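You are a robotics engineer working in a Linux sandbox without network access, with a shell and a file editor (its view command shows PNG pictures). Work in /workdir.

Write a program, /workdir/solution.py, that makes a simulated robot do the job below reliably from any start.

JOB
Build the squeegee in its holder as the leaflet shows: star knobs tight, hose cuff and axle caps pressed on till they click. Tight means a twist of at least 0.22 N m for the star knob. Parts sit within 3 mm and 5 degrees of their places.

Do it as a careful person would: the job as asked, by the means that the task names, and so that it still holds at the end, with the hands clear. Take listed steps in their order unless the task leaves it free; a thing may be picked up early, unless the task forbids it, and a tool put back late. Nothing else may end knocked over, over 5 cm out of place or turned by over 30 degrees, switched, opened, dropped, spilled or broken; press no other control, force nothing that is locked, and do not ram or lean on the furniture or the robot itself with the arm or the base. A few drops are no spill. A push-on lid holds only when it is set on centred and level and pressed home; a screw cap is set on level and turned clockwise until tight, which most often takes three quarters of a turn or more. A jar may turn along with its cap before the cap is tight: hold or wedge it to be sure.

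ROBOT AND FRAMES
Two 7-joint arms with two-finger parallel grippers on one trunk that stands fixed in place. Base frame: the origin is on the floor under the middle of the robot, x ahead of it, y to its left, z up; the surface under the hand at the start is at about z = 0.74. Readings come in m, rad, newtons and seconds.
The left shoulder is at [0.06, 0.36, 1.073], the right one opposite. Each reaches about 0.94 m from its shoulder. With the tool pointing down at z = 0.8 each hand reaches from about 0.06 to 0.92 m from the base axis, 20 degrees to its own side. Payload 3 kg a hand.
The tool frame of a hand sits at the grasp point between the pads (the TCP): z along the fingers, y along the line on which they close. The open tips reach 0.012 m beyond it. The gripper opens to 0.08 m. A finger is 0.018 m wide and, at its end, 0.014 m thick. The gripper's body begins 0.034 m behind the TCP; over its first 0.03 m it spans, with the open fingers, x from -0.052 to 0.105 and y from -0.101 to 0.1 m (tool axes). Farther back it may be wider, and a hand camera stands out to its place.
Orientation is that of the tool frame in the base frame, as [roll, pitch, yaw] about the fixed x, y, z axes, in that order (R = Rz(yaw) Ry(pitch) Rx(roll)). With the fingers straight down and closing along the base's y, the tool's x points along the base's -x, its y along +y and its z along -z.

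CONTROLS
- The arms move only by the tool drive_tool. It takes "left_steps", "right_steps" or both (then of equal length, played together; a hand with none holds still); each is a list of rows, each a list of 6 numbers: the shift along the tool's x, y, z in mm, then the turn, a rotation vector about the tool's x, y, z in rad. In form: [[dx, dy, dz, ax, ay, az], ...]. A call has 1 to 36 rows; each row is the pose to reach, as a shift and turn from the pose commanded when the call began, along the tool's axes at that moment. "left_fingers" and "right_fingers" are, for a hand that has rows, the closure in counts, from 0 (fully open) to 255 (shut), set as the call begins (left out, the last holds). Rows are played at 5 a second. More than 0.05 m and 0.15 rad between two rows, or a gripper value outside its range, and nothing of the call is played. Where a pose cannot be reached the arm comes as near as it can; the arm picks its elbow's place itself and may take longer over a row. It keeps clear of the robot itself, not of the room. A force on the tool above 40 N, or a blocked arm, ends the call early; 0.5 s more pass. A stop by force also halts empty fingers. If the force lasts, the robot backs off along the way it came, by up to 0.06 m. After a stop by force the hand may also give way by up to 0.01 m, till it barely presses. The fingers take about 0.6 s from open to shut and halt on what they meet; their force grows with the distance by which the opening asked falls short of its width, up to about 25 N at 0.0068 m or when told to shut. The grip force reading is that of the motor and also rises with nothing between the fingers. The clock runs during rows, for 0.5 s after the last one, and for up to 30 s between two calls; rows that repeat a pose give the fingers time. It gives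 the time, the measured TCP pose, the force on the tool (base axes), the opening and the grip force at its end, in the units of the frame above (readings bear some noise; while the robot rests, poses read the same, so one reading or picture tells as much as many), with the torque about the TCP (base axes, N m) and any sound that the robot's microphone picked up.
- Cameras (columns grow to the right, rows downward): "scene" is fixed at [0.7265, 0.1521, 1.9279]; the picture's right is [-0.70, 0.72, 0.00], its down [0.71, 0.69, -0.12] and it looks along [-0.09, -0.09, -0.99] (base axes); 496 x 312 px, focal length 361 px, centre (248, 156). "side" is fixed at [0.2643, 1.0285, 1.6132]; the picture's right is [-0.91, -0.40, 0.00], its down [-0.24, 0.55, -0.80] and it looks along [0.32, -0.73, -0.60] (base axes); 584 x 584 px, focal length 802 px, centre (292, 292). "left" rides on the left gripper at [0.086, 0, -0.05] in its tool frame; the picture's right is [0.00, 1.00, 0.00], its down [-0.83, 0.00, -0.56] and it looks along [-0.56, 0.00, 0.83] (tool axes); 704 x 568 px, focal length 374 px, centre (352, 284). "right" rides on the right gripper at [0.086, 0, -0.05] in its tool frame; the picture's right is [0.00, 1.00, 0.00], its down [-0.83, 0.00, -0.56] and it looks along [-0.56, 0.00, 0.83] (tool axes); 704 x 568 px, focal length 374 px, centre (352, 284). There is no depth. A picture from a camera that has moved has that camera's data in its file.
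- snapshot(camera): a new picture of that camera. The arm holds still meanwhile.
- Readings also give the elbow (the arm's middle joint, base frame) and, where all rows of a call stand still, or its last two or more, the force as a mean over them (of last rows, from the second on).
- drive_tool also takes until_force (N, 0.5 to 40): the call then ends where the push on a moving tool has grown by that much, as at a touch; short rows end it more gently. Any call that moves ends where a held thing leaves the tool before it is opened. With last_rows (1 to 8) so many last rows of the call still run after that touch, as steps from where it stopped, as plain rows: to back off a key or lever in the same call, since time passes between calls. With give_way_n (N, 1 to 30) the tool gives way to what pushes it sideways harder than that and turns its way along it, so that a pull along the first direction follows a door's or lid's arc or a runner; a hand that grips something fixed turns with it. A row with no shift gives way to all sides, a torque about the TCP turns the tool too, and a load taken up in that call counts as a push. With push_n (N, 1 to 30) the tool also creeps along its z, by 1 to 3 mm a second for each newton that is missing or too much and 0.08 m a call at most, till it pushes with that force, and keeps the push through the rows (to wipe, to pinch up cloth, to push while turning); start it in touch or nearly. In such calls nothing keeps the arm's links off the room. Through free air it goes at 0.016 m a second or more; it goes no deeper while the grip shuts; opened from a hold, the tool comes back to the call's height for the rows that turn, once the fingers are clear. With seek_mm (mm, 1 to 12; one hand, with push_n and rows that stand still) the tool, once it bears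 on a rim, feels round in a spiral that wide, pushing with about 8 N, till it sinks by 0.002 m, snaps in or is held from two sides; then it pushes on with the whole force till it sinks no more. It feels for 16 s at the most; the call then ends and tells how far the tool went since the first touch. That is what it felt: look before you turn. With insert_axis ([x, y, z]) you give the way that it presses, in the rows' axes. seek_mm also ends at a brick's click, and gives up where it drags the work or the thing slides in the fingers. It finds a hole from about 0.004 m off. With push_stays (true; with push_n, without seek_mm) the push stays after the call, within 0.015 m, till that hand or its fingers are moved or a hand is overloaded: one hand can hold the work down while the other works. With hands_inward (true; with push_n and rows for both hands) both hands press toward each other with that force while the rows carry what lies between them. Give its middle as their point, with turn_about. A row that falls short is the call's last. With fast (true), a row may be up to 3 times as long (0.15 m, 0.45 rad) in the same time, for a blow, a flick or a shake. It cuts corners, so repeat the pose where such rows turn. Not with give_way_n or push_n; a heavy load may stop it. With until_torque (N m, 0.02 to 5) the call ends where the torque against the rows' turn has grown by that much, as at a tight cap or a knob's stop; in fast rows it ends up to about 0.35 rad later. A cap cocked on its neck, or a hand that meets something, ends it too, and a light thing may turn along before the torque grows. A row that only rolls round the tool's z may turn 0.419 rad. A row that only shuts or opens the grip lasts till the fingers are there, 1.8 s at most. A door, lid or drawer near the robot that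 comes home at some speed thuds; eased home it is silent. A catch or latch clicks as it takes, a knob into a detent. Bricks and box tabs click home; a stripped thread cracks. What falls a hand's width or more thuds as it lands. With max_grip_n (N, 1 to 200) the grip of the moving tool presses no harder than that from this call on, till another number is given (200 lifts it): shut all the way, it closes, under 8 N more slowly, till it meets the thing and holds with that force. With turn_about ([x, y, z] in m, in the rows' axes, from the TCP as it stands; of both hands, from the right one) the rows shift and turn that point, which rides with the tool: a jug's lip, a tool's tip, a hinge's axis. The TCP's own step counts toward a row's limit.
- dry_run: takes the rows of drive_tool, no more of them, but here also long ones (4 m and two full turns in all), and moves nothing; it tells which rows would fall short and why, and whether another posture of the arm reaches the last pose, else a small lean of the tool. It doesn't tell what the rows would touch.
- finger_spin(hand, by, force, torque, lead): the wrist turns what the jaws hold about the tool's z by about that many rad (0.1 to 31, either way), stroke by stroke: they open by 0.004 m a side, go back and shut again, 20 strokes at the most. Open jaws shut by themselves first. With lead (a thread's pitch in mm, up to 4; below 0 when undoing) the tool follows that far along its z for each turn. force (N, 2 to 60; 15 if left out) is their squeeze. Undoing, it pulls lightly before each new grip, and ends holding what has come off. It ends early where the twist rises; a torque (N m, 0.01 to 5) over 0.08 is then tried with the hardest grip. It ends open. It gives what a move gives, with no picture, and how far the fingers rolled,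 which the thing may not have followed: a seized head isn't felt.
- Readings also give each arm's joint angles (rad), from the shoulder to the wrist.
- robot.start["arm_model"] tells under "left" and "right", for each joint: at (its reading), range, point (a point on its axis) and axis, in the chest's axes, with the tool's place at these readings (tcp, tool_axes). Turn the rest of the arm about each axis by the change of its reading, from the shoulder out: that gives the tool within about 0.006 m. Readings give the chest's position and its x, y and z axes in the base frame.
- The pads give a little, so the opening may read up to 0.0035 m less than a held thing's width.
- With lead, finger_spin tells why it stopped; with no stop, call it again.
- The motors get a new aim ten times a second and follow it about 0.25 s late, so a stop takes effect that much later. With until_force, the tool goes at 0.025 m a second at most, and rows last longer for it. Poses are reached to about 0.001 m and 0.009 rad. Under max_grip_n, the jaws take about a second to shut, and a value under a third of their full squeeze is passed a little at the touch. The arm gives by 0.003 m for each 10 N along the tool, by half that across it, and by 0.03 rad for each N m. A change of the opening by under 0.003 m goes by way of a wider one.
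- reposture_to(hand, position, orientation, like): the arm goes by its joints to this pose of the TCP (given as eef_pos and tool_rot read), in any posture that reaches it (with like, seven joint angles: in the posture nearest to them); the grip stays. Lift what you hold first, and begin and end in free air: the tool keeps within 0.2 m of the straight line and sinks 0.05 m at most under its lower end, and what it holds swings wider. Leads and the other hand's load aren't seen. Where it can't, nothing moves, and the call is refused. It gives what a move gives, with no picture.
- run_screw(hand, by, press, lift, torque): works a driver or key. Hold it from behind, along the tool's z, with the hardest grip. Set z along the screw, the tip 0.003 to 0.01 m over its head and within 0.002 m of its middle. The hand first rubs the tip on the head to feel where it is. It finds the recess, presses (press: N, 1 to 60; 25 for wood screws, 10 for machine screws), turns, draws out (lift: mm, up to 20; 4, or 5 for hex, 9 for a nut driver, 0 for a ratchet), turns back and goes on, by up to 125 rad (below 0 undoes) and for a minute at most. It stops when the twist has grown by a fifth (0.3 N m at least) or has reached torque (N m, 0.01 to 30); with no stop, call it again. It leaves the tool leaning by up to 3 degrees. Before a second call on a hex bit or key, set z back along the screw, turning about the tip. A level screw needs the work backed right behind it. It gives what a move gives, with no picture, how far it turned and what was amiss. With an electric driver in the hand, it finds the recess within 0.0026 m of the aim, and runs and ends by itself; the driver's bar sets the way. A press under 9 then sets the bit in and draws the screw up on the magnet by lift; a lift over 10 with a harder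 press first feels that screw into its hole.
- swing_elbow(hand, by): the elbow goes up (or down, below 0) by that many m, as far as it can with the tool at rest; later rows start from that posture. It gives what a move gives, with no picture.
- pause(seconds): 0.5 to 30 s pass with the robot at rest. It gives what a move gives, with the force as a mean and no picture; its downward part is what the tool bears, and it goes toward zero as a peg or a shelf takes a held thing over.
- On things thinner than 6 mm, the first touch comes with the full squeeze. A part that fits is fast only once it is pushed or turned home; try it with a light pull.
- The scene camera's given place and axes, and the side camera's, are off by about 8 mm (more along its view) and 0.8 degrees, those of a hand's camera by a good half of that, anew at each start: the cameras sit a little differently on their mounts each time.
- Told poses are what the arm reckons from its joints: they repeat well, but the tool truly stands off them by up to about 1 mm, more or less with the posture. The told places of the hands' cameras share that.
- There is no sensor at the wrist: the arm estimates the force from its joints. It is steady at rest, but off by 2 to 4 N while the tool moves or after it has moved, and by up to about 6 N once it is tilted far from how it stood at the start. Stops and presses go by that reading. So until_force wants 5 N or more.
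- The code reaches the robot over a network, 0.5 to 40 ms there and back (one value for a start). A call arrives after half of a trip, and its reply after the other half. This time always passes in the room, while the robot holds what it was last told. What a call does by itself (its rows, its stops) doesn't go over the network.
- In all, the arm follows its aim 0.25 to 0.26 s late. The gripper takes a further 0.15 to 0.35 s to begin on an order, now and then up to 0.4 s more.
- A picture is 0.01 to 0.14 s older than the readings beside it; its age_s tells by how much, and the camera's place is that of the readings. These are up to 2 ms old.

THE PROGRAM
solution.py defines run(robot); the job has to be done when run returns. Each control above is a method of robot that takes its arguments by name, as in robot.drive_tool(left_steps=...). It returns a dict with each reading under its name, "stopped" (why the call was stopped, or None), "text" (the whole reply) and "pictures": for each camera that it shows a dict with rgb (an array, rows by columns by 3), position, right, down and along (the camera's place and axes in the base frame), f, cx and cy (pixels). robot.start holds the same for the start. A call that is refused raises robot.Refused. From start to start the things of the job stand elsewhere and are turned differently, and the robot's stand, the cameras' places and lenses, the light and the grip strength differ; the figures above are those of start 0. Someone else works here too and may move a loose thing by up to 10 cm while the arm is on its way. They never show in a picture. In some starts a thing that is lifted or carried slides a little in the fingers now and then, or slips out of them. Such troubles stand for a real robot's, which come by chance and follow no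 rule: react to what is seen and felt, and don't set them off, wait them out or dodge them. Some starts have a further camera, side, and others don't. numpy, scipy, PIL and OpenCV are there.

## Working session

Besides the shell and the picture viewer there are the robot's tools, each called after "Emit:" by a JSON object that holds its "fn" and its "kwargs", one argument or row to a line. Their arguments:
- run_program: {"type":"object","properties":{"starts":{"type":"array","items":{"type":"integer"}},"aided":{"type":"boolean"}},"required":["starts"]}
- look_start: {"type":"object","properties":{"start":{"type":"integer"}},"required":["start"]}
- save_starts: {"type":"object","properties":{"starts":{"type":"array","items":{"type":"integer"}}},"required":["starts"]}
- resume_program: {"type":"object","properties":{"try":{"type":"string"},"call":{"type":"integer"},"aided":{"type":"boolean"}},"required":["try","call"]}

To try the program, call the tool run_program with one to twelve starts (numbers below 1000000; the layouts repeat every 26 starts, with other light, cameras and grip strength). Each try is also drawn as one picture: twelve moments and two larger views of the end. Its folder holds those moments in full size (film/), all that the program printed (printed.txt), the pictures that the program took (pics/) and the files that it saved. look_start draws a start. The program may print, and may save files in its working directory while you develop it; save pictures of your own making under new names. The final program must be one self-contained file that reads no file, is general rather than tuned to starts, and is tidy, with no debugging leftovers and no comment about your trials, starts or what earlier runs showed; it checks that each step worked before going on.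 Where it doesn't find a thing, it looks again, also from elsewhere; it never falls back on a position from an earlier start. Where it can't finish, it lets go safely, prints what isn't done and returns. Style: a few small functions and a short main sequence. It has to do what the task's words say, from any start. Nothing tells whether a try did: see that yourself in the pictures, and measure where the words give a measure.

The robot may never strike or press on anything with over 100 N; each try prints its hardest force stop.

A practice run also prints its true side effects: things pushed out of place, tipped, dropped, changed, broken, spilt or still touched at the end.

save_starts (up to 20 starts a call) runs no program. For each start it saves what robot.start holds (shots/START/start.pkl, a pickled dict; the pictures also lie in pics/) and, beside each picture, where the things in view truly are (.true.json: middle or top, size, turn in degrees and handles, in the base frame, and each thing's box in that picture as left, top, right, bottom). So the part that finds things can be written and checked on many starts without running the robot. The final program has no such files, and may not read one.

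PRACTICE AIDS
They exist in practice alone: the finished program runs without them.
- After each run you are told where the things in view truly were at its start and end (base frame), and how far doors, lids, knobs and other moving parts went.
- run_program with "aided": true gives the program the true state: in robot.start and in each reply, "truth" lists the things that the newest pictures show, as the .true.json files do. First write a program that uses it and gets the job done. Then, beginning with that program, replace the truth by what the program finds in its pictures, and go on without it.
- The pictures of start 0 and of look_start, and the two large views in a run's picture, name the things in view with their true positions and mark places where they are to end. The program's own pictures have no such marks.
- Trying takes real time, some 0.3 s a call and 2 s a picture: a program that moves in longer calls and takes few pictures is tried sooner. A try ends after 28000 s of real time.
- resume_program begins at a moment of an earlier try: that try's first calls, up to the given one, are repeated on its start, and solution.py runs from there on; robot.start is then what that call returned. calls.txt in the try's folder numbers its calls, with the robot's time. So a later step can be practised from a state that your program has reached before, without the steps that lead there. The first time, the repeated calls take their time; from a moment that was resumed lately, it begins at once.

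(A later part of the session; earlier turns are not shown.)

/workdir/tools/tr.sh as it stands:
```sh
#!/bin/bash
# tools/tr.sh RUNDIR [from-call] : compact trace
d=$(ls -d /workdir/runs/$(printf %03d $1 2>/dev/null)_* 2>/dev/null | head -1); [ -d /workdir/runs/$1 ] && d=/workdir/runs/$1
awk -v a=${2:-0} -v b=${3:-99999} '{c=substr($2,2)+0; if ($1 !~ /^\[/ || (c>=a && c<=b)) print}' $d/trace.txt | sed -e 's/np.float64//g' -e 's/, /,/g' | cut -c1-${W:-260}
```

Emit:
{"fn": "resume_program", "kwargs": {
  "try": "012_start13",
  "call": 145
}}

```text
start 13: the program ran to its end; ended at 321 s after 30 calls; force stops 0; side effects: none; picture: runs/014_start13/film.png
truly, at the start (base frame, m): notched rubber strip middle [0.707, 0.0, 0.764], turned -90.0 degrees; plain rubber strip middle [0.662, 0.0, 0.764], turned -90.0 degrees; clamp cover middle [0.788, 0.011, 0.744], turned -94.0 degrees; thick washer middle [0.847, 0.213, 0.744], turned 169.0 degrees; thick washer middle [0.727, 0.393, 0.744], turned -31.0 degrees; thick washer middle [0.866, -0.272, 0.744], turned -151.0 degrees; thick washer middle [0.827, -0.414, 0.744], turned 71.0 degrees; flanged bush middle [0.827, 0.449, 0.75], turned -114.0 degrees; bumper wheel middle [0.735, 0.265, 0.748], turned 138.0 degrees; flanged bush middle [0.696, -0.413, 0.75], turned -80.0 degrees; bumper wheel middle [0.779, -0.312, 0.748], turned -148.0 degrees; neck seal middle [0.834, 0.361, 0.744], turned 57.0 degrees; debris grid middle [0.648, -0.255, 0.749], turned 101.0 degrees; star knob middle [0.729, 0.45, 0.753], turned -43.0 degrees; star knob middle [0.653, 0.216, 0.753], turned -104.0 degrees; star knob middle [0.766, -0.204, 0.753], turned 102.0 degrees
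truly, at the end (base frame, m): notched rubber strip middle [0.888, 0.001, 0.777], turned -90.0 degrees; plain rubber strip middle [0.845, 0.001, 0.777], turned -90.0 degrees; clamp cover middle [0.867, -0.001, 0.805], turned -90.0 degrees; thick washer middle [0.857, 0.059, 0.814], turned 171.0 degrees; thick washer middle [0.87, 0.135, 0.814], turned -50.0 degrees; thick washer middle [0.857, -0.06, 0.814], turned -154.0 degrees; thick washer middle [0.87, -0.135, 0.814], turned 90.0 degrees; flanged bush middle [0.827, 0.449, 0.75], turned -114.0 degrees; bumper wheel middle [0.735, 0.265, 0.748], turned 138.0 degrees; flanged bush middle [0.696, -0.413, 0.75], turned -80.0 degrees; bumper wheel middle [0.779, -0.312, 0.748], turned -148.0 degrees; neck seal middle [0.834, 0.361, 0.744], turned 57.0 degrees; debris grid middle [0.648, -0.255, 0.749], turned 101.0 degrees; star knob middle [0.87, 0.135, 0.837], turned 23.0 degrees; star knob middle [0.653, 0.216, 0.753], turned -104.0 degrees; star knob middle [0.766, -0.204, 0.753], turned 102.0 degrees
mark knob on 161; real s 181 cpu 1
```

```bash
cd /workdir; W=330 tools/tr.sh 014_start13 152 | grep -v "fit "; SZ=400 python3 tools/off.py 14 3 0.7 2:5
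```

```text
[273 c152 v0 12] l pick_round>grip 1 w>0.0000 {'max_grip_n': 200} p [0.7269,0.4501,0.7631] miss [-0.1,0.1,0.0,0.6,-0.9,2.8] F [-0.6,0.9,2.5] T [-0.22,0.07,0.0] w 0.0336 36.9 
[278 c153 v0 18] l travel>go 19   p [0.8703,0.1349,0.8617] miss [0.8,0.4,0.9,-4.2,-3.0,3.1] F [-2.0,-1.2,1.2] T [0.08,-0.15,-0.12] w 0.0336 35.8 
[278 c154 v1 20] held [-0.5,-1.3,0.6,1.5,-5.1,6.5] cost 0.11 drop 0 lean 0.4
[279 c155 v1 22] l trim>go 3   p [0.8692,0.1348,0.8522] miss [-0.4,-0.0,-0.4,1.8,0.1,-2.1] F [-2.2,0.0,0.7] T [-0.03,-0.12,0.06] w 0.0336 35.5 
[280 c156 v1 26] l set_on>trim 2   p [0.8692,0.1349,0.8523] miss [-0.7,0.1,-0.8,3.5,0.1,-4.2] F [-2.3,-0.3,1.0] T [-0.01,-0.1,0.07] w 0.0336 36.0 
[281 c157 v1 31] l set_on>feel 7  {'until_force': 6} p [0.8697,0.1335,0.8486] miss [-0.2,-1.3,7.5,7.4,-2.1,-5.4] F [-2.6,-1.8,-0.4] T [0.0,-0.04,-0.06] w 0.0336 36.1 stopped in row 5 (left hand): the force on the tool changed by as much as was asked; the commanded pose now lies on the row's line,as far along as the tool got
[281 c157 v1 31] down True [0.2,-1.2,7.5]
[287 c158 v1 52] l set_on>seek 2  {'push_n': 10,'seek_mm': 4} p [0.8703,0.1333,0.8487] miss [0.6,-0.2,0.1,3.8,8.9,0.5] F [-3.8,-1.1,1.8] T [0.07,-0.2,-0.12] w 0.0336 36.1 the left tool went since the first touch: [0.0009,-0.0002,0.0] | stopped in row 2 (left hand): it sank and bears again,or is held from two sides; the commanded
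[290 c159 v1 62] l run>run 11   p [0.8702,0.1354,0.8483] miss [-0.0,1.1,0.6,-15.0,4.7,2.3] F [-5.6,3.2,2.5] T [-0.4,0.18,-0.1] w 0.0336 36.0 
[292 c160 v1 66] l run>grip 1 w>0.0450 {'max_grip_n': 200} p [0.8701,0.1355,0.8482] miss [-0.1,1.2,0.5,-15.0,4.7,2.3] F [0.4,1.9,1.3] T [-0.18,0.1,-0.14] w 0.0445 0.1 
[293 c161 v1 67] l run>go 3   p [0.8704,0.1343,0.8724] miss [0.2,-0.0,-0.3,-7.1,2.7,1.5] F [0.3,2.9,1.8] T [-0.26,0.16,-0.16] w 0.0445 0.1 
[293 c161 v1 67] MARK knob on 161
[295 c162 v1 68] l run>go 7 w>0.0000  p [0.8772,0.1251,0.8706] miss [0.5,0.2,-0.6,-4.5,5.4,-2.6] F [-0.8,2.5,3.2] T [-0.04,0.18,-0.25] w 0.0 27.7 
[297 c163 v1 70] l run>feel 7  {'until_force': 5} p [0.8774,0.1254,0.8684] miss [0.7,0.5,7.2,-4.5,5.4,-2.6] F [-1.2,2.9,3.2] T [-0.08,0.11,-0.14] w 0.0 27.9 stopped in row 5 (left hand): the force on the tool changed by as much as was asked; the commanded pose now lies on the row's line,as far along as the tool got
[297 c163 v1 70] touch 0.0012360194439602346
[300 c164 v1 83] l run>run 12   p [0.8768,0.1273,0.8681] miss [0.1,2.4,3.0,7.1,-5.1,0.1] F [-3.1,8.7,8.7] T [-0.13,0.14,-0.08] w 0.0 28.1 
[302 c166 v2 97] l run>run 12   p [0.8764,0.1275,0.868] miss [-0.3,2.6,4.1,8.0,-5.4,0.6] F [-4.0,9.1,10.9] T [0.05,0.14,-0.15] w 0.0 27.6 
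[302 c167 v3 98] z 0.0008360194439602786
[306 c168 v3 109] l run>run 12  {'push_n': 6} p [0.8771,0.1265,0.8677] miss [0.4,1.6,-0.3,7.1,-5.1,0.1] F [-1.4,6.8,5.7] T [-0.09,0.15,-0.27] w 0.0 28.6 
[306 c168 v3 109] z 0.0005360194439603116
[308 c169 v3 122] l run>run 12  {'push_n': 6} p [0.8763,0.1247,0.8682] miss [-0.4,-0.2,0.5,-1.1,1.3,1.8] F [-2.2,7.4,7.1] T [-0.1,0.15,-0.21] w 0.0 27.9 
[308 c169 v3 122] z 0.0010360194439602566
[311 c170 v3 134] l run>run 12  {'push_n': 6} p [0.8771,0.1246,0.8678] miss [0.4,-0.3,-0.4,-1.1,1.3,1.8] F [0.1,4.7,4.9] T [-0.08,0.17,-0.22] w 0.0 27.6 
[311 c170 v3 134] z 0.0006360194439603006
[314 c171 v3 148] l run>run 12  {'push_n': 6} p [0.8762,0.1252,0.8677] miss [-0.5,0.3,-0.1,-1.1,1.3,1.8] F [0.9,6.8,4.6] T [-0.24,0.29,-0.3] w 0.0 28.0 
[314 c171 v3 148] z 0.0005360194439603116
[317 c172 v3 163] l run>run 12  {'push_n': 6} p [0.8766,0.1248,0.8676] miss [-0.1,-0.1,-0.1,2.3,0.4,-5.3] F [-0.6,5.8,5.5] T [-0.16,0.3,-0.4] w 0.0 27.7 
[317 c172 v3 163] z 0.00043601944396032266
[320 c173 v3 179] l run>run 12  {'push_n': 6} p [0.8768,0.1246,0.8674] miss [0.1,-0.3,-0.2,-3.0,-2.3,5.3] F [-1.2,6.6,4.0] T [-0.27,-0.01,-0.25] w 0.0 27.9 
[321 c174 v3 180] l run>go 3 w>0.0500  p [0.8764,0.1231,0.9067] miss [-0.4,-1.5,-0.7,0.6,-1.2,-8.5] F [0.1,1.0,0.7] T [-0.02,0.03,-0.22] w 0.0499 0.1 
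```

View /tmp/a.png

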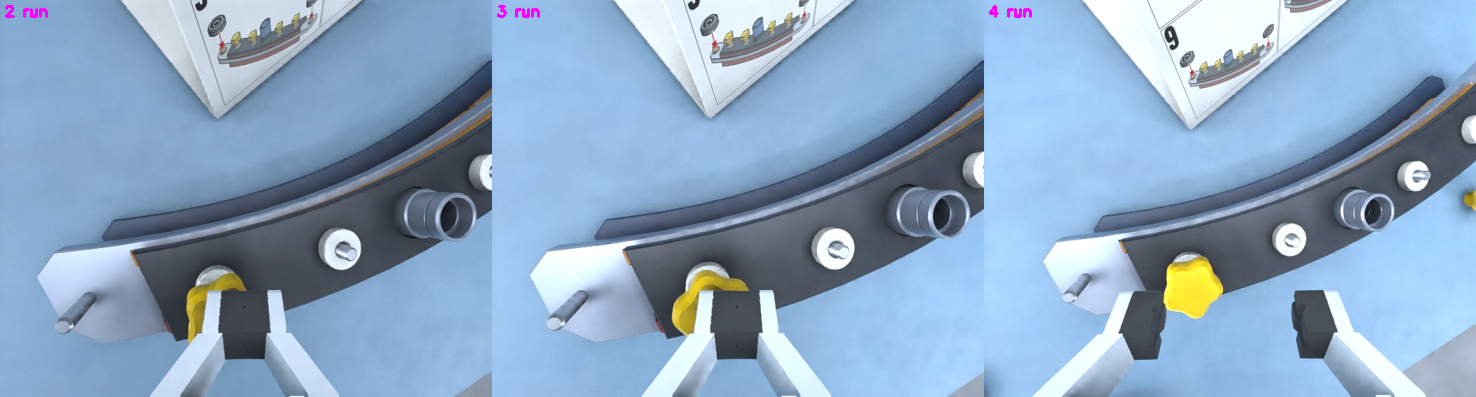

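```bash
cd /workdir; ls; wc -l src/*.py dev/*.py
```

```text
__pycache__
build.sh
dev
pics
res.sh
runs
shots
solution.py
src
start0
tools
  177 src/10_geometry.py
  131 src/20_hand.py
  326 src/30_vision.py
   96 src/40_survey.py
  110 src/45_plan.py
  103 src/50_arcs.py
   89 src/60_round.py
   73 dev/debug.py
   12 dev/e1.py
   24 dev/e2.py
   29 dev/e3.py
   21 dev/e4.py
   50 dev/lib0.py
   13 dev/t1.py
   18 dev/t2.py
   13 dev/t3.py
 1285 total
```

```bash
cd /workdir; cat src/10_geometry.py src/20_hand.py
```

```text
"""Builds the squeegee in its holder, step by step as the leaflet shows.

Each hand first calibrates its camera on the slots of the squeegee body. Each part is then
found by its colour, measured by fitting its outline, measured again in the fingers, set on
with a guarded move and checked. The tool leans away from the shoulder to gain reach.
Lengths are in metres and angles in radians; a pose is a 4 x 4 matrix in the base frame.
"""
from dataclasses import dataclass, field

import cv2
import numpy as np
from scipy.optimize import least_squares
from scipy.spatial.transform import Rotation

TABLE = 0.74
PLATE = 0.052               # top of the body over the bench
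ARC = 0.6                   # radius of the body, the strips and the cover
SLOT_OFFSET, SLOT_HALF_WIDTH, SLOT_END = 0.022, 0.0032, 0.1727
STUDS, AXLES = (0.135, 0.06, -0.06, -0.135), (0.205, -0.205)
STUD_TOP, AXLE_TOP, NECK_TOP = 0.0345, 0.0315, 0.047     # over the top of the body
WRIST_REACH = 0.713
TRAVEL = 0.93               # height of the TCP between places


class Setback(Exception):
    """A step did not go as planned."""


# ---------------------------------------------------------------- poses

def shift(x=0.0, y=0.0, z=0.0):
    pose = np.eye(4)
    pose[:3, 3] = x, y, z
    return pose


def turn(x=0.0, y=0.0, z=0.0):
    pose = np.eye(4)
    pose[:3, :3] = Rotation.from_rotvec([x, y, z]).as_matrix()
    return pose


def twist(step):
    return shift(*step[:3]) @ turn(*step[3:])


def untwist(pose):
    return np.r_[pose[:3, 3], Rotation.from_matrix(pose[:3, :3]).as_rotvec()]


def apply(pose, points):
    return np.asarray(points) @ pose[:3, :3].T + pose[:3, 3]


inv = np.linalg.inv
DOWN = np.diag([-1.0, 1.0, -1.0, 1.0])


def tool(position, yaw, lean=0.0, roll=0.0):
    """A tool pose. At yaw 0 the camera is on the robot's side; a lean lifts the camera."""
    return shift(*position) @ turn(z=yaw) @ turn(y=lean) @ turn(x=roll) @ DOWN


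def raised(pose, by):
    return shift(z=by) @ pose


def at_height(pose, z):
    return raised(pose, z - pose[2, 3])


def heading(pose):
    return np.arctan2(pose[1, 0], pose[0, 0])


def distance(a, b):
    return np.linalg.norm(a[:3, 3] - b[:3, 3])


def sag(y):
    """How far the arc runs ahead of its middle at y."""
    return ARC - np.sqrt(ARC ** 2 - np.square(y))


def on_arc(y, z=0.0, x=0.0):
    return shift(sag(y) + x, y, z)


def slid(pose, by):
    """The pose of an arc that has slid along itself."""
    return pose @ shift(ARC) @ turn(z=by / ARC) @ shift(-ARC)


# ---------------------------------------------------------------- parts

def ring(radius, z, count=32, lobes=0.0):
    angle = np.linspace(0, 2 * np.pi, count, endpoint=False)
    radius = radius + lobes * np.cos(5 * angle)
    return np.c_[radius * np.cos(angle), radius * np.sin(angle), np.full(count, z)]


def turned(*profile):
    """A convex turned piece, from (radius, height) pairs in millimetres."""
    return [np.vstack([ring(r / 1000, z / 1000) for r, z in profile])]


def swept(half_length, *sections):
    """Convex pieces of an arc, from cross-sections of (half width, height) in millimetres."""
    pieces, stations = [], np.linspace(-half_length, half_length, 19)
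    for section in sections:
        cuts = [[(sag(y) + side * w / 1000, y, z / 1000) for w, z in section for side in (-1, 1)]
                for y in stations]
        pieces += [np.array(a + b) for a, b in zip(cuts, cuts[1:])]
    return pieces


def star():
    """Convex pieces of the star knob: its hub and the wedges of its five-lobed head."""
    rings = [ring(r / 1000, z / 1000, 40, 0.00175) for r, z in ((14.9, 13.8), (15.7, 14.7), (15.7, 24), (13.7, 26))]
    wedges = [np.array([r[j] for r in rings for j in (i - 1, i)] + [(0, 0, 0.0138), (0, 0, 0.026)])
              for i in range(40)]
    return wedges + turned((8.2, 0), (9.2, 1), (9.2, 14))


@dataclass(eq=False)
class Kind:
    name: str
    pieces: list
    contrast: tuple         # weights of R, G and B in which the part outshines its background
    hue: tuple              # log(R/G) and log(B/G) under the bench's white balance
    grip_width: float
    grip_height: float = 0.0005                 # of the fingertips over the part's foot
    brightness: tuple = (25, 400)
    hue_spread: float = 0.3
    fill: float = 0.6                           # least share of its outline that has this colour
    rims: list = field(default_factory=list)    # dark holes in the top, as (x, y, z, radius)
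    squeeze: float = 200

    def __post_init__(self):
        corners = np.vstack(self.pieces)
        self.height = corners[:, 2].max()
        self.radius = np.linalg.norm(corners[:, :2], axis=1).max()


@dataclass(eq=False)
class Part:
    kind: Kind
    pose: np.ndarray
    score: float = 0.0


WARM, WHITE = (1, 0, -1), (1, 0, 0)
STRIP = swept(0.17, [(1.4, 0), (2.2, 1), (2.2, 40)], [(4.8, 40), (4.8, 48.2), (4, 49)])
PLAIN = Kind("plain rubber strip", STRIP, (1, -1, 0), (0.85, -0.05), 0.0096)
NOTCHED = Kind("notched rubber strip", STRIP, (0, 1, -1), (0.41, -0.87), 0.0096)
COVER = Kind("clamp cover", swept(0.168, [(27.5, 0), (27.5, 9)]), (0, 0, -1), (-0.04, 0.09), 0.055,
             brightness=(40, 125), hue_spread=0.12)
WASHER = Kind("thick washer", turned((11.4, 0), (12, 0.6), (12, 7.4), (11.4, 8)), WHITE, (-0.02, 0.03), 0.024,
              brightness=(175, 400), hue_spread=0.11)
KNOB = Kind("star knob", star(), WARM, (0.08, -1.0), 0.032, 0.0085, brightness=(70, 400))
GRID = Kind("debris grid", turned((11, 0), (11, 18)), WARM, (0.8, -0.75), 0.022, 0.008, fill=0.45)
SEAL = Kind("neck seal", turned((22, 0), (22.6, 0.7), (22.6, 7.3), (22, 8)), (-1, 2, -1), (-0.72, -0.32), 0.045,
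            hue_spread=0.45, fill=0.45, squeeze=5)
CUFF = Kind("hose cuff", turned((18.6, 0), (19.6, 1), (19.6, 49.6), (18.6, 50.6)), (-1.4, 0, 1), (-0.7, 0.55),
            0.039, 0.028)
BUSH = Kind("flanged bush", turned((11.4, 0), (11.9, 0.5), (11.9, 2.5)) + turned((8, 2.5), (8, 19.6), (6.5, 21)),
            WARM, (0.21, -0.85), 0.016, 0.005, hue_spread=0.4)
WHEEL = Kind("bumper wheel", turned((25.5, 0), (27, 1.5), (27, 15.5), (25.5, 17)), WHITE, (-0.03, 0.04), 0.054,
             0.006, brightness=(150, 400), hue_spread=0.12, fill=0.45, rims=[(0, 0, 0.017, 0.0168)])
CAP = Kind("axle cap", turned((10.3, 0), (11, 0.7), (11, 12.4), (7, 14.5), (1, 15.2)), (1, -1, 0), (1.2, -0.03),
           0.022, 0.002)
ROUND = (WASHER, KNOB, GRID, SEAL, CUFF, BUSH, WHEEL, CAP)

PINS, PIN_RADIUS = (0.1, -0.1), 0.0035
POSTS = [(0, 0.015, NECK_TOP), *((y, 0.004, STUD_TOP) for y in STUDS), *((y, 0.004, AXLE_TOP) for y in AXLES)]
POST_PIECES = [apply(on_arc(y), np.vstack([ring(radius, 0), ring(radius, top)])) for y, radius, top in POSTS]
BODY_PIECES = swept(0.224, [(31, -12), (31, 0)]) + swept(0.18, [(31, -52), (31, 0)]) + POST_PIECES


# ---------------------------------------------------------------- moving

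class Hand:
    """One arm with its gripper and camera. Both hands share one dict of readings."""

    def __init__(self, robot, name, readings):
        self.robot, self.name, self.readings = robot, name, readings
        self.side = 1 if name == "left" else -1
        model = robot.start["arm_model"][name]
        self.shoulder = np.add(readings["chest position"], model["point"][0])
        self.aim = self.pose
        self.mount = np.zeros(6)        # true place of the camera, from its told place
        self.body = None                # the squeegee body as this hand sees it
        self.gain = bench_gain(robot.start["pictures"][name])

    def read(self, what):
        return np.array(self.readings[f"{self.name}_{what}"])

    @property
    def pose(self):
        pose = shift(*self.read("eef_pos"))
        pose[:3, :3] = Rotation.from_euler("xyz", self.read("tool_rot")).as_matrix()
        return pose

    @property
    def width(self):
        return float(self.read("gripper_width"))

    def bearing(self, position):
        return np.arctan2(position[1] - self.shoulder[1], position[0] - self.shoulder[0])

    def facing(self, position):
        """The yaw that puts the camera on the far side of the hand."""
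        return self.bearing(position) - self.side * np.pi

    def angles(self, pose):
        """Position, tilt vector and yaw of a tool pose, the yaw within the wrist's travel."""
        axis = np.cross([0, 0, -1], pose[:3, 2])
        sine = np.linalg.norm(axis)
        tilt = axis * np.arctan2(sine, -pose[2, 2]) / max(sine, 1e-12)
        middle = self.bearing(pose[:3, 3]) - self.side * 0.8
        yaw = heading(turn(*-tilt) @ pose @ DOWN)
        return np.r_[pose[:3, 3], tilt, middle + (yaw - middle + np.pi) % (2 * np.pi) - np.pi]

    def reaches(self, *poses):
        for pose in poses:
            span = self.shoulder - apply(pose, [0, 0, -0.207])
            along = span @ pose[:3, 2]
            across = np.linalg.norm(span - along * pose[:3, 2]) - 0.088
            wrist = self.side * (self.angles(pose)[6] - self.bearing(pose[:3, 3]))
            if np.hypot(along, across) > WRIST_REACH or not -3.52 < wrist < 1.9:
                return False
        return True

    def leaning(self, position, least=0.3):
        """The pose at this position that faces away from the shoulder and is within reach."""
        poses = [tool(position, self.facing(position), lean) for lean in np.arange(least, 0.9, 0.02)]
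        return next((pose for pose in poses if self.reaches(pose)), poses[-1])

    def play(self, poses, width=None, **options):
        """Plays one row for each pose. Returns why the call ended early, or None."""
        rows = [untwist(inv(self.aim) @ pose) * [1000, 1000, 1000, 1, 1, 1] for pose in poses]
        options[self.name + "_steps"] = np.round(rows, 5).tolist()
        if width is not None:
            options[self.name + "_fingers"] = int(np.clip(round(255 * (1 - width / 0.08)), 0, 255))
        reply = self.robot.drive_tool(**options)
        self.readings.update(reply)
        short = "out of reach" if "out of reach" in reply["text"] else None
        ended = reply["stopped"] or short
        self.aim = self.pose if ended else poses[-1]
        return ended

    def path(self, goals, pace):
        poses, start = [], self.angles(self.aim)
        for goal in map(self.angles, goals):
            step = goal - start
            swing = np.linalg.norm(step[3:6]) + abs(step[6])
            count = int(max(np.linalg.norm(step[:3]) / pace, swing / 0.14)) + 1
            for q in np.linspace(start, goal, count + 1)[1:]:
                poses.append(shift(*q[:3]) @ turn(*q[3:6]) @ turn(z=q[6]) @ DOWN)
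            start = goal
        return poses

    def go(self, *goals, width=None, pace=0.045, settle=2):
        """Moves through free air by way of the goals."""
        poses = self.path(goals, pace)
        poses += poses[-1:] * settle
        while poses:
            swings = [np.linalg.norm(untwist(inv(self.aim) @ pose)[3:]) for pose in poses[:36]]
            count = next((i for i, swing in enumerate(swings) if swing > 2.8), len(swings))
            ended = self.play(poses[:count], width)
            if ended:
                raise Setback(f"the {self.name} hand was stopped: {ended}")
            poses, width = poses[count:], None
        if settle and distance(self.pose, self.aim) > 0.001:
            self.aim = self.pose

    def trim(self, goal, width=None):
        """Moves to the goal and takes up what the arm leaves of the way."""
        self.go(goal, width=width)
        miss = untwist(inv(self.pose) @ goal)
        if np.linalg.norm(miss[:3]) > 0.0004 or np.linalg.norm(miss[3:]) > 0.004:
            self.play([self.aim @ twist(miss)] * 2)

    def travel(self, goal, width=None, height=TRAVEL, pace=0.045):
        """Goes up, across and down to the goal."""
        up = at_height(self.aim, max(height, self.aim[2, 3]))
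        self.go(up, at_height(goal, max(height, goal[2, 3])), goal, width=width, pace=pace)

    def feel(self, *goals, force=6, pace=0.004):
        """Moves gently by way of the goals. Returns whether it met something."""
        poses = self.path(goals, pace)
        return bool(self.play(poses[:35] + poses[-1:], until_force=force))

    def seek(self, force=10):
        """Presses down and feels round for the way in."""
        self.play([self.aim] * 2, push_n=force, seek_mm=4, insert_axis=(-self.aim[2, :3]).tolist())
        self.aim = self.pose

    def grip(self, width, squeeze=200):
        self.play([self.aim], width, max_grip_n=squeeze)

    def look(self):
        return View(self.robot.snapshot(camera=self.name)["pictures"][self.name], self)

    def park(self):
        rest = np.r_[self.shoulder[:2] + [0.45, self.side * 0.1], 1.02]
        if distance(self.aim, shift(*rest)) > 0.01:
            self.travel(tool(rest, -self.side * 2.6, 0.2))
```

```bash
cd /workdir; cat src/30_vision.py
```

```text
# ---------------------------------------------------------------- seeing

BENCH = np.array([135.0, 163.0, 188.0], np.float32)
# Edges of a finger pad's outline: both ends (mm from the pad's face) and the normal in the picture.
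PAD_EDGES = [((7.3, 1, 9.8), (7.3, 7, 9.8), (0, -1)),
             ((-8.75, 1, -6.3), (-8.75, 7, -6.3), (0, 1)),
             ((-8.75, 0, -5.5), (-8.75, 0, 0), (-0.94, 0.33)),
             ((-8.6, 0, 8.2), (-6, 0, 11.2), (-1, 0))]


def sample(image, pixels):
    pixels = pixels.astype(np.float32)
    return cv2.remap(image, pixels[..., 0], pixels[..., 1], cv2.INTER_LINEAR,
                     borderMode=cv2.BORDER_REPLICATE)


def hues(rgb):
    light = np.log(rgb + 4)
    return light[..., [0, 2]] - light[..., 1:2]


def bench_gain(picture):
    """Gains of R, G and B that give the bench its usual colour in this camera."""
    view = View(picture)
    patch, seen = view.from_above(view.rgb, TABLE, (0.78, picture["position"][1]), (0.17, 0.2), 0.004)
    return BENCH / np.median(patch[seen], axis=0)


def finger_pieces(width):
    """Convex pieces of both fingers in the tool frame."""
    tip = [(x, y, z) for x in (-0.0095, 0.0095) for y in (0, 0.0135) for z in (-0.006, 0.012)]
    shank = [(x, y, z) for x in (-0.0105, 0.0105)
             for y, z in ((0.008, -0.006), (0.0135, -0.006), (0.027, -0.022), (0.01, -0.036), (0.027, -0.036))]
    return [(np.array(piece) + [0, width / 2, 0]) * [1, side, 1] for piece in (tip, shank) for side in (-1, 1)]


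class View:
    """A picture with its camera; that of a hand is white balanced and knows what is hidden."""

    def __init__(self, picture, hand=None):
        self.rgb = picture["rgb"].astype(np.float32)
        self.told = shift(*picture["position"])
        axes = np.array([picture["right"], picture["down"], picture["along"]]).T
        self.told[:3, :3] = Rotation.from_matrix(axes).as_matrix()
        self.focal, self.centre = picture["f"], np.array([picture["cx"], picture["cy"]]) - 0.5
        self.mount = hand.mount if hand else np.zeros(6)
        self.open = np.pad(np.ones(np.subtract(self.rgb.shape[:2], 6), np.uint8), 3)
        if hand:
            self.tcp = hand.pose
            self.rgb *= hand.gain
            self.expose()
            self.hide(finger_pieces(hand.width), self.tcp, 3 if hand.mount.any() else 25)

    def expose(self):
        coarse = cv2.blur(self.rgb, (5, 5))[::5, ::5]
        bench = coarse[np.linalg.norm(hues(coarse) - hues(BENCH), axis=-1) < 0.05]
        if len(bench) > 300:
            self.rgb *= BENCH[1] / np.percentile(bench[:, 1], 65)

    @property
    def camera(self):
        return self.told @ twist(self.mount)

    def project(self, points, camera=None):
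        local = apply(inv(self.camera if camera is None else camera), points)
        return local[..., :2] / np.maximum(local[..., 2:], 0.01) * self.focal + self.centre

    def ground(self, pixel, z):
        """The point at height z that is seen at this pixel."""
        camera = self.camera
        ray = camera[:3, :3] @ np.r_[(np.asarray(pixel) - self.centre) / self.focal, 1]
        return camera[:3, 3] + ray * (z - camera[2, 3]) / min(ray[2], -1e-6)

    def shows(self, pixels):
        return sample(self.open, pixels[None])[0] > 0

    def hulls(self, pieces, pose):
        """The outline in the picture of each piece, as its corners and their pixels."""
        pixels = np.split(self.project(apply(pose, np.vstack(pieces))), np.cumsum([len(p) for p in pieces]))
        for corners, spots in zip(pieces, pixels):
            order = cv2.convexHull(spots.astype(np.float32), returnPoints=False)[:, 0]
            yield corners[order], spots[order]

    def paint(self, pieces, pose):
        mask = np.zeros_like(self.open)
        for _, spots in self.hulls(pieces, pose):
            cv2.fillConvexPoly(mask, np.round(spots * 16).astype(np.int32), 1, shift=4)
        return mask

    def hide(self, pieces, pose, margin=4):
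        self.open[cv2.dilate(self.paint(pieces, pose), np.ones((2 * margin + 1,) * 2)) > 0] = 0

    def channel(self, weights):
        return cv2.GaussianBlur(self.rgb @ np.float32(weights), (0, 0), 0.8)

    def coloured(self, kind):
        """Mask of the pixels that have the colour of this kind of part."""
        rgb = cv2.GaussianBlur(self.rgb, (0, 0), 0.8)
        light, hue, wanted = rgb.mean(axis=-1), hues(rgb) @ [1, 1j], complex(*kind.hue)
        if abs(wanted) < 0.2:
            near = abs(hue - wanted) < kind.hue_spread
        else:
            near = (abs(hue) > 0.55 * abs(wanted)) & (abs(np.angle(hue / wanted)) < kind.hue_spread)
        return (near & (light > kind.brightness[0]) & (light < kind.brightness[1])).astype(np.uint8) & self.open

    def from_above(self, image, z, middle, half, step):
        """The image laid on the plane at height z (rows along x), and where it is seen."""
        x, y = (m + np.arange(-round(h / step), round(h / step) + 1) * step for m, h in zip(middle, half))
        pixels = self.project(np.stack(np.broadcast_arrays(x[:, None], y[None], z), axis=-1))
        return sample(image, pixels), sample(self.open, pixels) > 0


def find_edges(image, pixels, normals, reach):
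    """The steepest fall of the image along each normal: its offset in pixels and its steepness."""
    offsets = np.arange(-reach - 1, reach + 1.1, 0.5)
    lines = pixels[:, None] + offsets[:, None] * normals[:, None]
    along = (normals[:, ::-1] * [1, -1])[:, None]
    profile = sum(sample(image, lines + k * along) for k in (-1, 0, 1)) / 3
    fall, offsets = profile[:, :-2] - profile[:, 2:], offsets[1:-1]
    best = np.argmax((fall * np.exp(-0.5 * (offsets / reach) ** 2))[:, 1:-1], axis=1) + 1
    before, peak, after = (fall[np.arange(len(best)), best + k] for k in (-1, 0, 1))
    nudge = (before - after) / np.minimum(before - 2 * peak + after, -1e-6) / 4
    return offsets[best] + np.clip(nudge, -0.5, 0.5), np.where(peak >= np.maximum(before, after), peak, 0)


def image_normals(view, pose, points, outward):
    """Normals in the picture of level edges with these outward directions."""
    pixels = view.project(apply(pose, points))
    along = view.project(apply(pose, points + 1e-4 * np.cross(outward, [0, 0, 1]))) - pixels
    out = view.project(apply(pose, points + 1e-4 * outward)) - pixels
    normals = along[:, ::-1] * [1, -1] / np.linalg.norm(along, axis=1, keepdims=True)
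    return normals * np.sign(np.sum(normals * out, axis=1, keepdims=True))


def outline(view, kind, pose):
    """Points on the visible outline of a part, with their outward normals in the picture."""
    corners, spots = zip(*view.hulls(kind.pieces, pose))
    start, end = np.vstack(corners), np.vstack([np.roll(c, -1, axis=0) for c in corners])
    sides = np.vstack([np.roll(s, -1, axis=0) - s for s in spots])
    lengths = np.linalg.norm(sides, axis=1) + 1e-9
    counts = np.clip(np.ceil(lengths / 5), 1, 12).astype(int)
    index = np.repeat(np.arange(len(counts)), counts)
    share = (np.arange(len(index)) - (np.cumsum(counts) - counts)[index] + 0.5) / counts[index]
    points = start[index] + share[:, None] * (end - start)[index]
    normals = (sides[:, ::-1] * [1, -1] / lengths[:, None])[index]
    pixels = view.project(apply(pose, points))
    outer = sample(view.paint(kind.pieces, pose) * 255, (pixels + 1.6 * normals)[None])[0] < 100
    points, normals = points[outer], normals[outer]
    for x, y, z, radius in kind.rims:
        rim = ring(radius, z) + [x, y, 0]
        points = np.vstack([points, rim])
        normals = np.vstack([normals, image_normals(view, pose, rim, -ring(1, 0))])
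    return points, normals


def slot_edges(view, _, pose):
    """Points on the edges of the body's slots and pin holes, with normals toward the dark side."""
    points, outward = [], []
    y, across = np.linspace(-0.168, 0.168, 70), np.linspace(-0.0018, 0.0018, 6)
    for slot in (-SLOT_OFFSET, SLOT_OFFSET):
        for side in (-1, 1):
            points += [np.c_[sag(y) + slot + side * SLOT_HALF_WIDTH, y, 0 * y],
                       np.c_[sag(SLOT_END) + slot + across, side * SLOT_END + 0 * across, 0 * across]]
            outward += [-side * np.c_[1 + 0 * y, -y / ARC, 0 * y], np.tile([0, -side, 0], (len(across), 1))]
    points = np.vstack(points + [apply(on_arc(y), ring(PIN_RADIUS, 0, 20)) for y in PINS])
    outward = np.vstack(outward + [-ring(1, 0, 20) for _ in PINS])
    behind = sample(view.paint(POST_PIECES, pose) * 255, view.project(apply(pose, points))[None])[0] > 0
    return points[~behind], image_normals(view, pose, points[~behind], outward[~behind])


def match_edges(view, image, kind, pose, reach, edges):
    """Model points, their normals, the pixels where edges were found, and which count."""
    points, normals = edges(view, kind, pose)
    pixels = view.project(apply(pose, points))
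    shown = view.shows(pixels)
    if shown.sum() < 12:
        raise Setback("a part is out of sight")
    points, normals, pixels = points[shown], normals[shown], pixels[shown]
    offsets, steepness = find_edges(image, pixels, normals, reach)
    return points, normals, pixels + offsets[:, None] * normals, steepness > max(4, 0.15 * np.percentile(steepness, 80))


def fit(view, kind, pose, spread, frame=None, reaches=(8, 4, 2), edges=outline):
    """Fits a pose to the edges in a view; spread says how free it is along the frame's axes.

    Returns the pose and the share of the outline that lies on an edge of the picture.
    """
    image = view.channel(kind.contrast if kind else (1 / 3, 1 / 3, 1 / 3))
    frame = pose if frame is None else frame
    spread, local, step = np.array(spread), inv(frame) @ pose, np.zeros(6)
    for reach in reaches:
        points, normals, found, clear = match_edges(view, image, kind, pose, reach, edges)

        def misses(trial):
            spots = view.project(apply(frame @ twist(trial * spread) @ local, points))
            return np.sum((spots - found) * normals, axis=1)

        slopes = np.array([misses(step + d) - misses(step - d) for d in 1e-3 * np.eye(6)]).T / 2e-3
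        for _ in range(4):
            miss = misses(step)
            weighted = slopes.T * clear / (1 + (miss / (0.25 * reach + 0.2)) ** 2)
            step = step - np.linalg.solve(weighted @ slopes + np.eye(6), weighted @ miss + step)
        pose = frame @ twist(step * spread) @ local
    return pose, np.mean(clear & (abs(misses(step)) < 1.3))


def match_arc(view, image, z, bands):
    """The pose on the plane at z where the image is high along bands of (x, half width, half length, value)."""
    step, middle, half = 0.002, np.array([0.74, 0.0]), np.array([0.34, 0.65])
    plan, seen = view.from_above(image, z, middle, half, step)
    plan[~seen] = np.median(plan[seen])
    grid = np.stack(np.meshgrid(np.arange(-70, 71), np.arange(-125, 126), [0], indexing="ij"), axis=-1)[:, :, 0] * step
    best = (-np.inf, None)
    for yaw in np.arange(-0.4, 0.41, 0.02):
        x, y, _ = apply(turn(z=-yaw), grid).transpose(2, 0, 1)
        pattern = np.zeros(x.shape, np.float32)
        for offset, half_width, half_length, value in bands:
            pattern[(abs(x - sag(y) - offset) < half_width) & (abs(y) < half_length)] = value
        pattern[pattern < 0] *= pattern[pattern > 0].sum() / -pattern[pattern < 0].sum()
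        scores = cv2.filter2D(plan, -1, pattern / pattern[pattern > 0].sum(), borderType=cv2.BORDER_REPLICATE)
        cell = np.unravel_index(np.argmax(scores), scores.shape)
        if scores[cell] > best[0]:
            best = (scores[cell], shift(*(middle - half + np.array(cell) * step), z) @ turn(z=yaw))
    return best[1]


LEVEL = (0.02, 0.02, 0.0003, 0, 0, 0.2)     # spread of a part that stands on the bench


def find_body(view):
    bands = [(0, 0.042, 0.24, -1), (0, 0.03, 0.222, 1),
             (-SLOT_OFFSET, 0.003, SLOT_END, -4), (SLOT_OFFSET, 0.003, SLOT_END, -4)]
    guess = match_arc(view, view.channel(WHITE), TABLE + PLATE, bands)
    guesses = [slid(guess, by) for by in np.arange(-0.03, 0.031, 0.005)]
    fits = [fit(view, None, pose, (0.02, 0.02, 0.01, 0.01, 0.01, 0.1), reaches=(6, 4, 3, 2), edges=slot_edges)
            for pose in guesses]
    return max(fits, key=lambda result: result[1])


def pad_edges(views, width):
    """Points on the outline of both finger pads (tool frame), their normals, and where they are seen."""
    image = -np.mean([view.channel((1 / 3,) * 3) for view in views], axis=0)
    shifts = np.stack(np.meshgrid(np.arange(-45, 46), np.arange(-45, 46)), axis=-1).reshape(-1, 1, 2)
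    results = []
    for side in (-1, 1):
        points = np.vstack([np.linspace(a, b, 8) for a, b, _ in PAD_EDGES]) / 1000
        points = (points + [0, width / 2, 0]) * [1, side, 1]
        normals = np.repeat([normal for _, _, normal in PAD_EDGES], 8, axis=0) * [side, 1]
        trials = views[0].project(apply(views[0].tcp, points)) + shifts
        falls = sample(image, trials - 1.5 * normals) - sample(image, trials + 1.5 * normals)
        pixels = trials[np.argmax(np.minimum(falls, 30).sum(axis=1))]
        offsets, steepness = find_edges(image, pixels, normals, 2)
        results.append((points, normals, pixels + offsets[:, None] * normals, steepness > 4))
    return [np.concatenate(pair) for pair in zip(*results)]


def calibrate(hand, views):
    """Finds the camera's true mount and the body's pose from the slots and the finger pads."""
    fits = [find_body(view) for view in views]
    sightings = [(view, match_edges(view, view.channel((1 / 3,) * 3), None, pose, 2, slot_edges))
                 for view, (pose, support) in zip(views, fits) if support > 0.4]
    if len(sightings) < 3:
        raise Setback("the body was not seen clearly")
    pads = pad_edges(views, hand.width)
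    rough = max(fits, key=lambda result: result[1])[0]
    rough = shift(*rough[:2, 3], TABLE + PLATE) @ turn(z=heading(rough))
    spread = np.r_[[0.005] * 3, [0.008] * 3, 0.02, 0.02, 0.001, 1e-5, 1e-5, 0.05,
                   ([0.0004] * 3 + [0.001] * 3) * len(sightings)]

    def gaps(view, mount, pose, edges):
        points, normals, found, clear = edges
        spots = view.project(apply(pose, points), view.told @ twist(mount))
        return np.sum((spots - found) * normals, axis=1)[clear]

    def misses(trial):
        mount, offset, *errors = (trial * spread).reshape(-1, 6)
        slots = [0.4 * gaps(view, mount, rough @ twist(offset) @ twist(error), edges)
                 for (view, edges), error in zip(sightings, errors)]
        return np.concatenate([trial, gaps(views[0], mount, views[0].tcp, pads), *slots])

    solution = least_squares(misses, np.zeros(len(spread)), loss="soft_l1").x * spread
    hand.mount, hand.body = solution[:6], rough @ twist(solution[6:12])


def match_ends(view, kind, pose):
    """Slides a long part along its arc to where it best covers its colour."""
    votes = 2.0 * view.coloured(kind) - view.open
    return max((slid(pose, by) for by in sorted(np.arange(-0.04, 0.041, 0.002), key=abs)),
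               key=lambda trial: np.sum(votes * view.paint(kind.pieces, trial)))


def measure(view, kind, guess, spread=LEVEL, frame=None):
    """Fits a part near the guess, and scores it from 0 to 1 by its edges and its colour."""
    colour, best = view.coloured(kind), Part(kind, guess)
    for angle in (0, 0.42, -0.42) if kind is KNOB else (0,):
        try:
            pose, support = fit(view, kind, guess @ turn(z=angle), spread, frame)
        except Setback:
            continue
        shape = view.paint(kind.pieces, pose)
        near, far = (cv2.dilate(shape, np.ones((size, size))) for size in (7, 17))
        fill, spill = (np.sum(colour & area) / max(np.sum(view.open & area), 30) for area in (shape, far - near))
        score = support * min(fill / kind.fill, 1) * max(1 - 2 * spill, 0)
        if score > best.score:
            best = Part(kind, pose, score)
    return best


def spot(view, kind):
    """The parts of this kind that stand on the bench in this view."""
    colour = view.coloured(kind).astype(np.float32)
    if kind not in ROUND:
        width = kind.grip_width / 2
        guess = match_arc(view, colour, TABLE + 0.9 * kind.height, [(0, width + 0.01, 0.19, -1), (0, width, 0.17, 1)])
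        guesses = [match_ends(view, kind, measure(view, kind, at_height(guess, TABLE)).pose)]
    else:
        step, middle, half = 0.002, np.array([0.77, 0.0]), np.array([0.26, 0.76])
        plan, _ = view.from_above(colour, TABLE + 0.7 * kind.height, middle, half, step)
        size = round(kind.radius / step / 0.9) | 1
        scores = cv2.GaussianBlur(plan, (0, 0), 0.7 * size) - cv2.GaussianBlur(plan, (0, 0), 1.6 * size)
        peaks = np.argwhere((scores > 0.07) & (scores == cv2.dilate(scores, np.ones((2 * size + 1,) * 2))))
        guesses = [shift(*(middle - half + peak * step), TABLE) for peak in peaks]
    parts = [measure(view, kind, guess) for guess in guesses]
    return [part for part in parts if part.score > 0.45]
```

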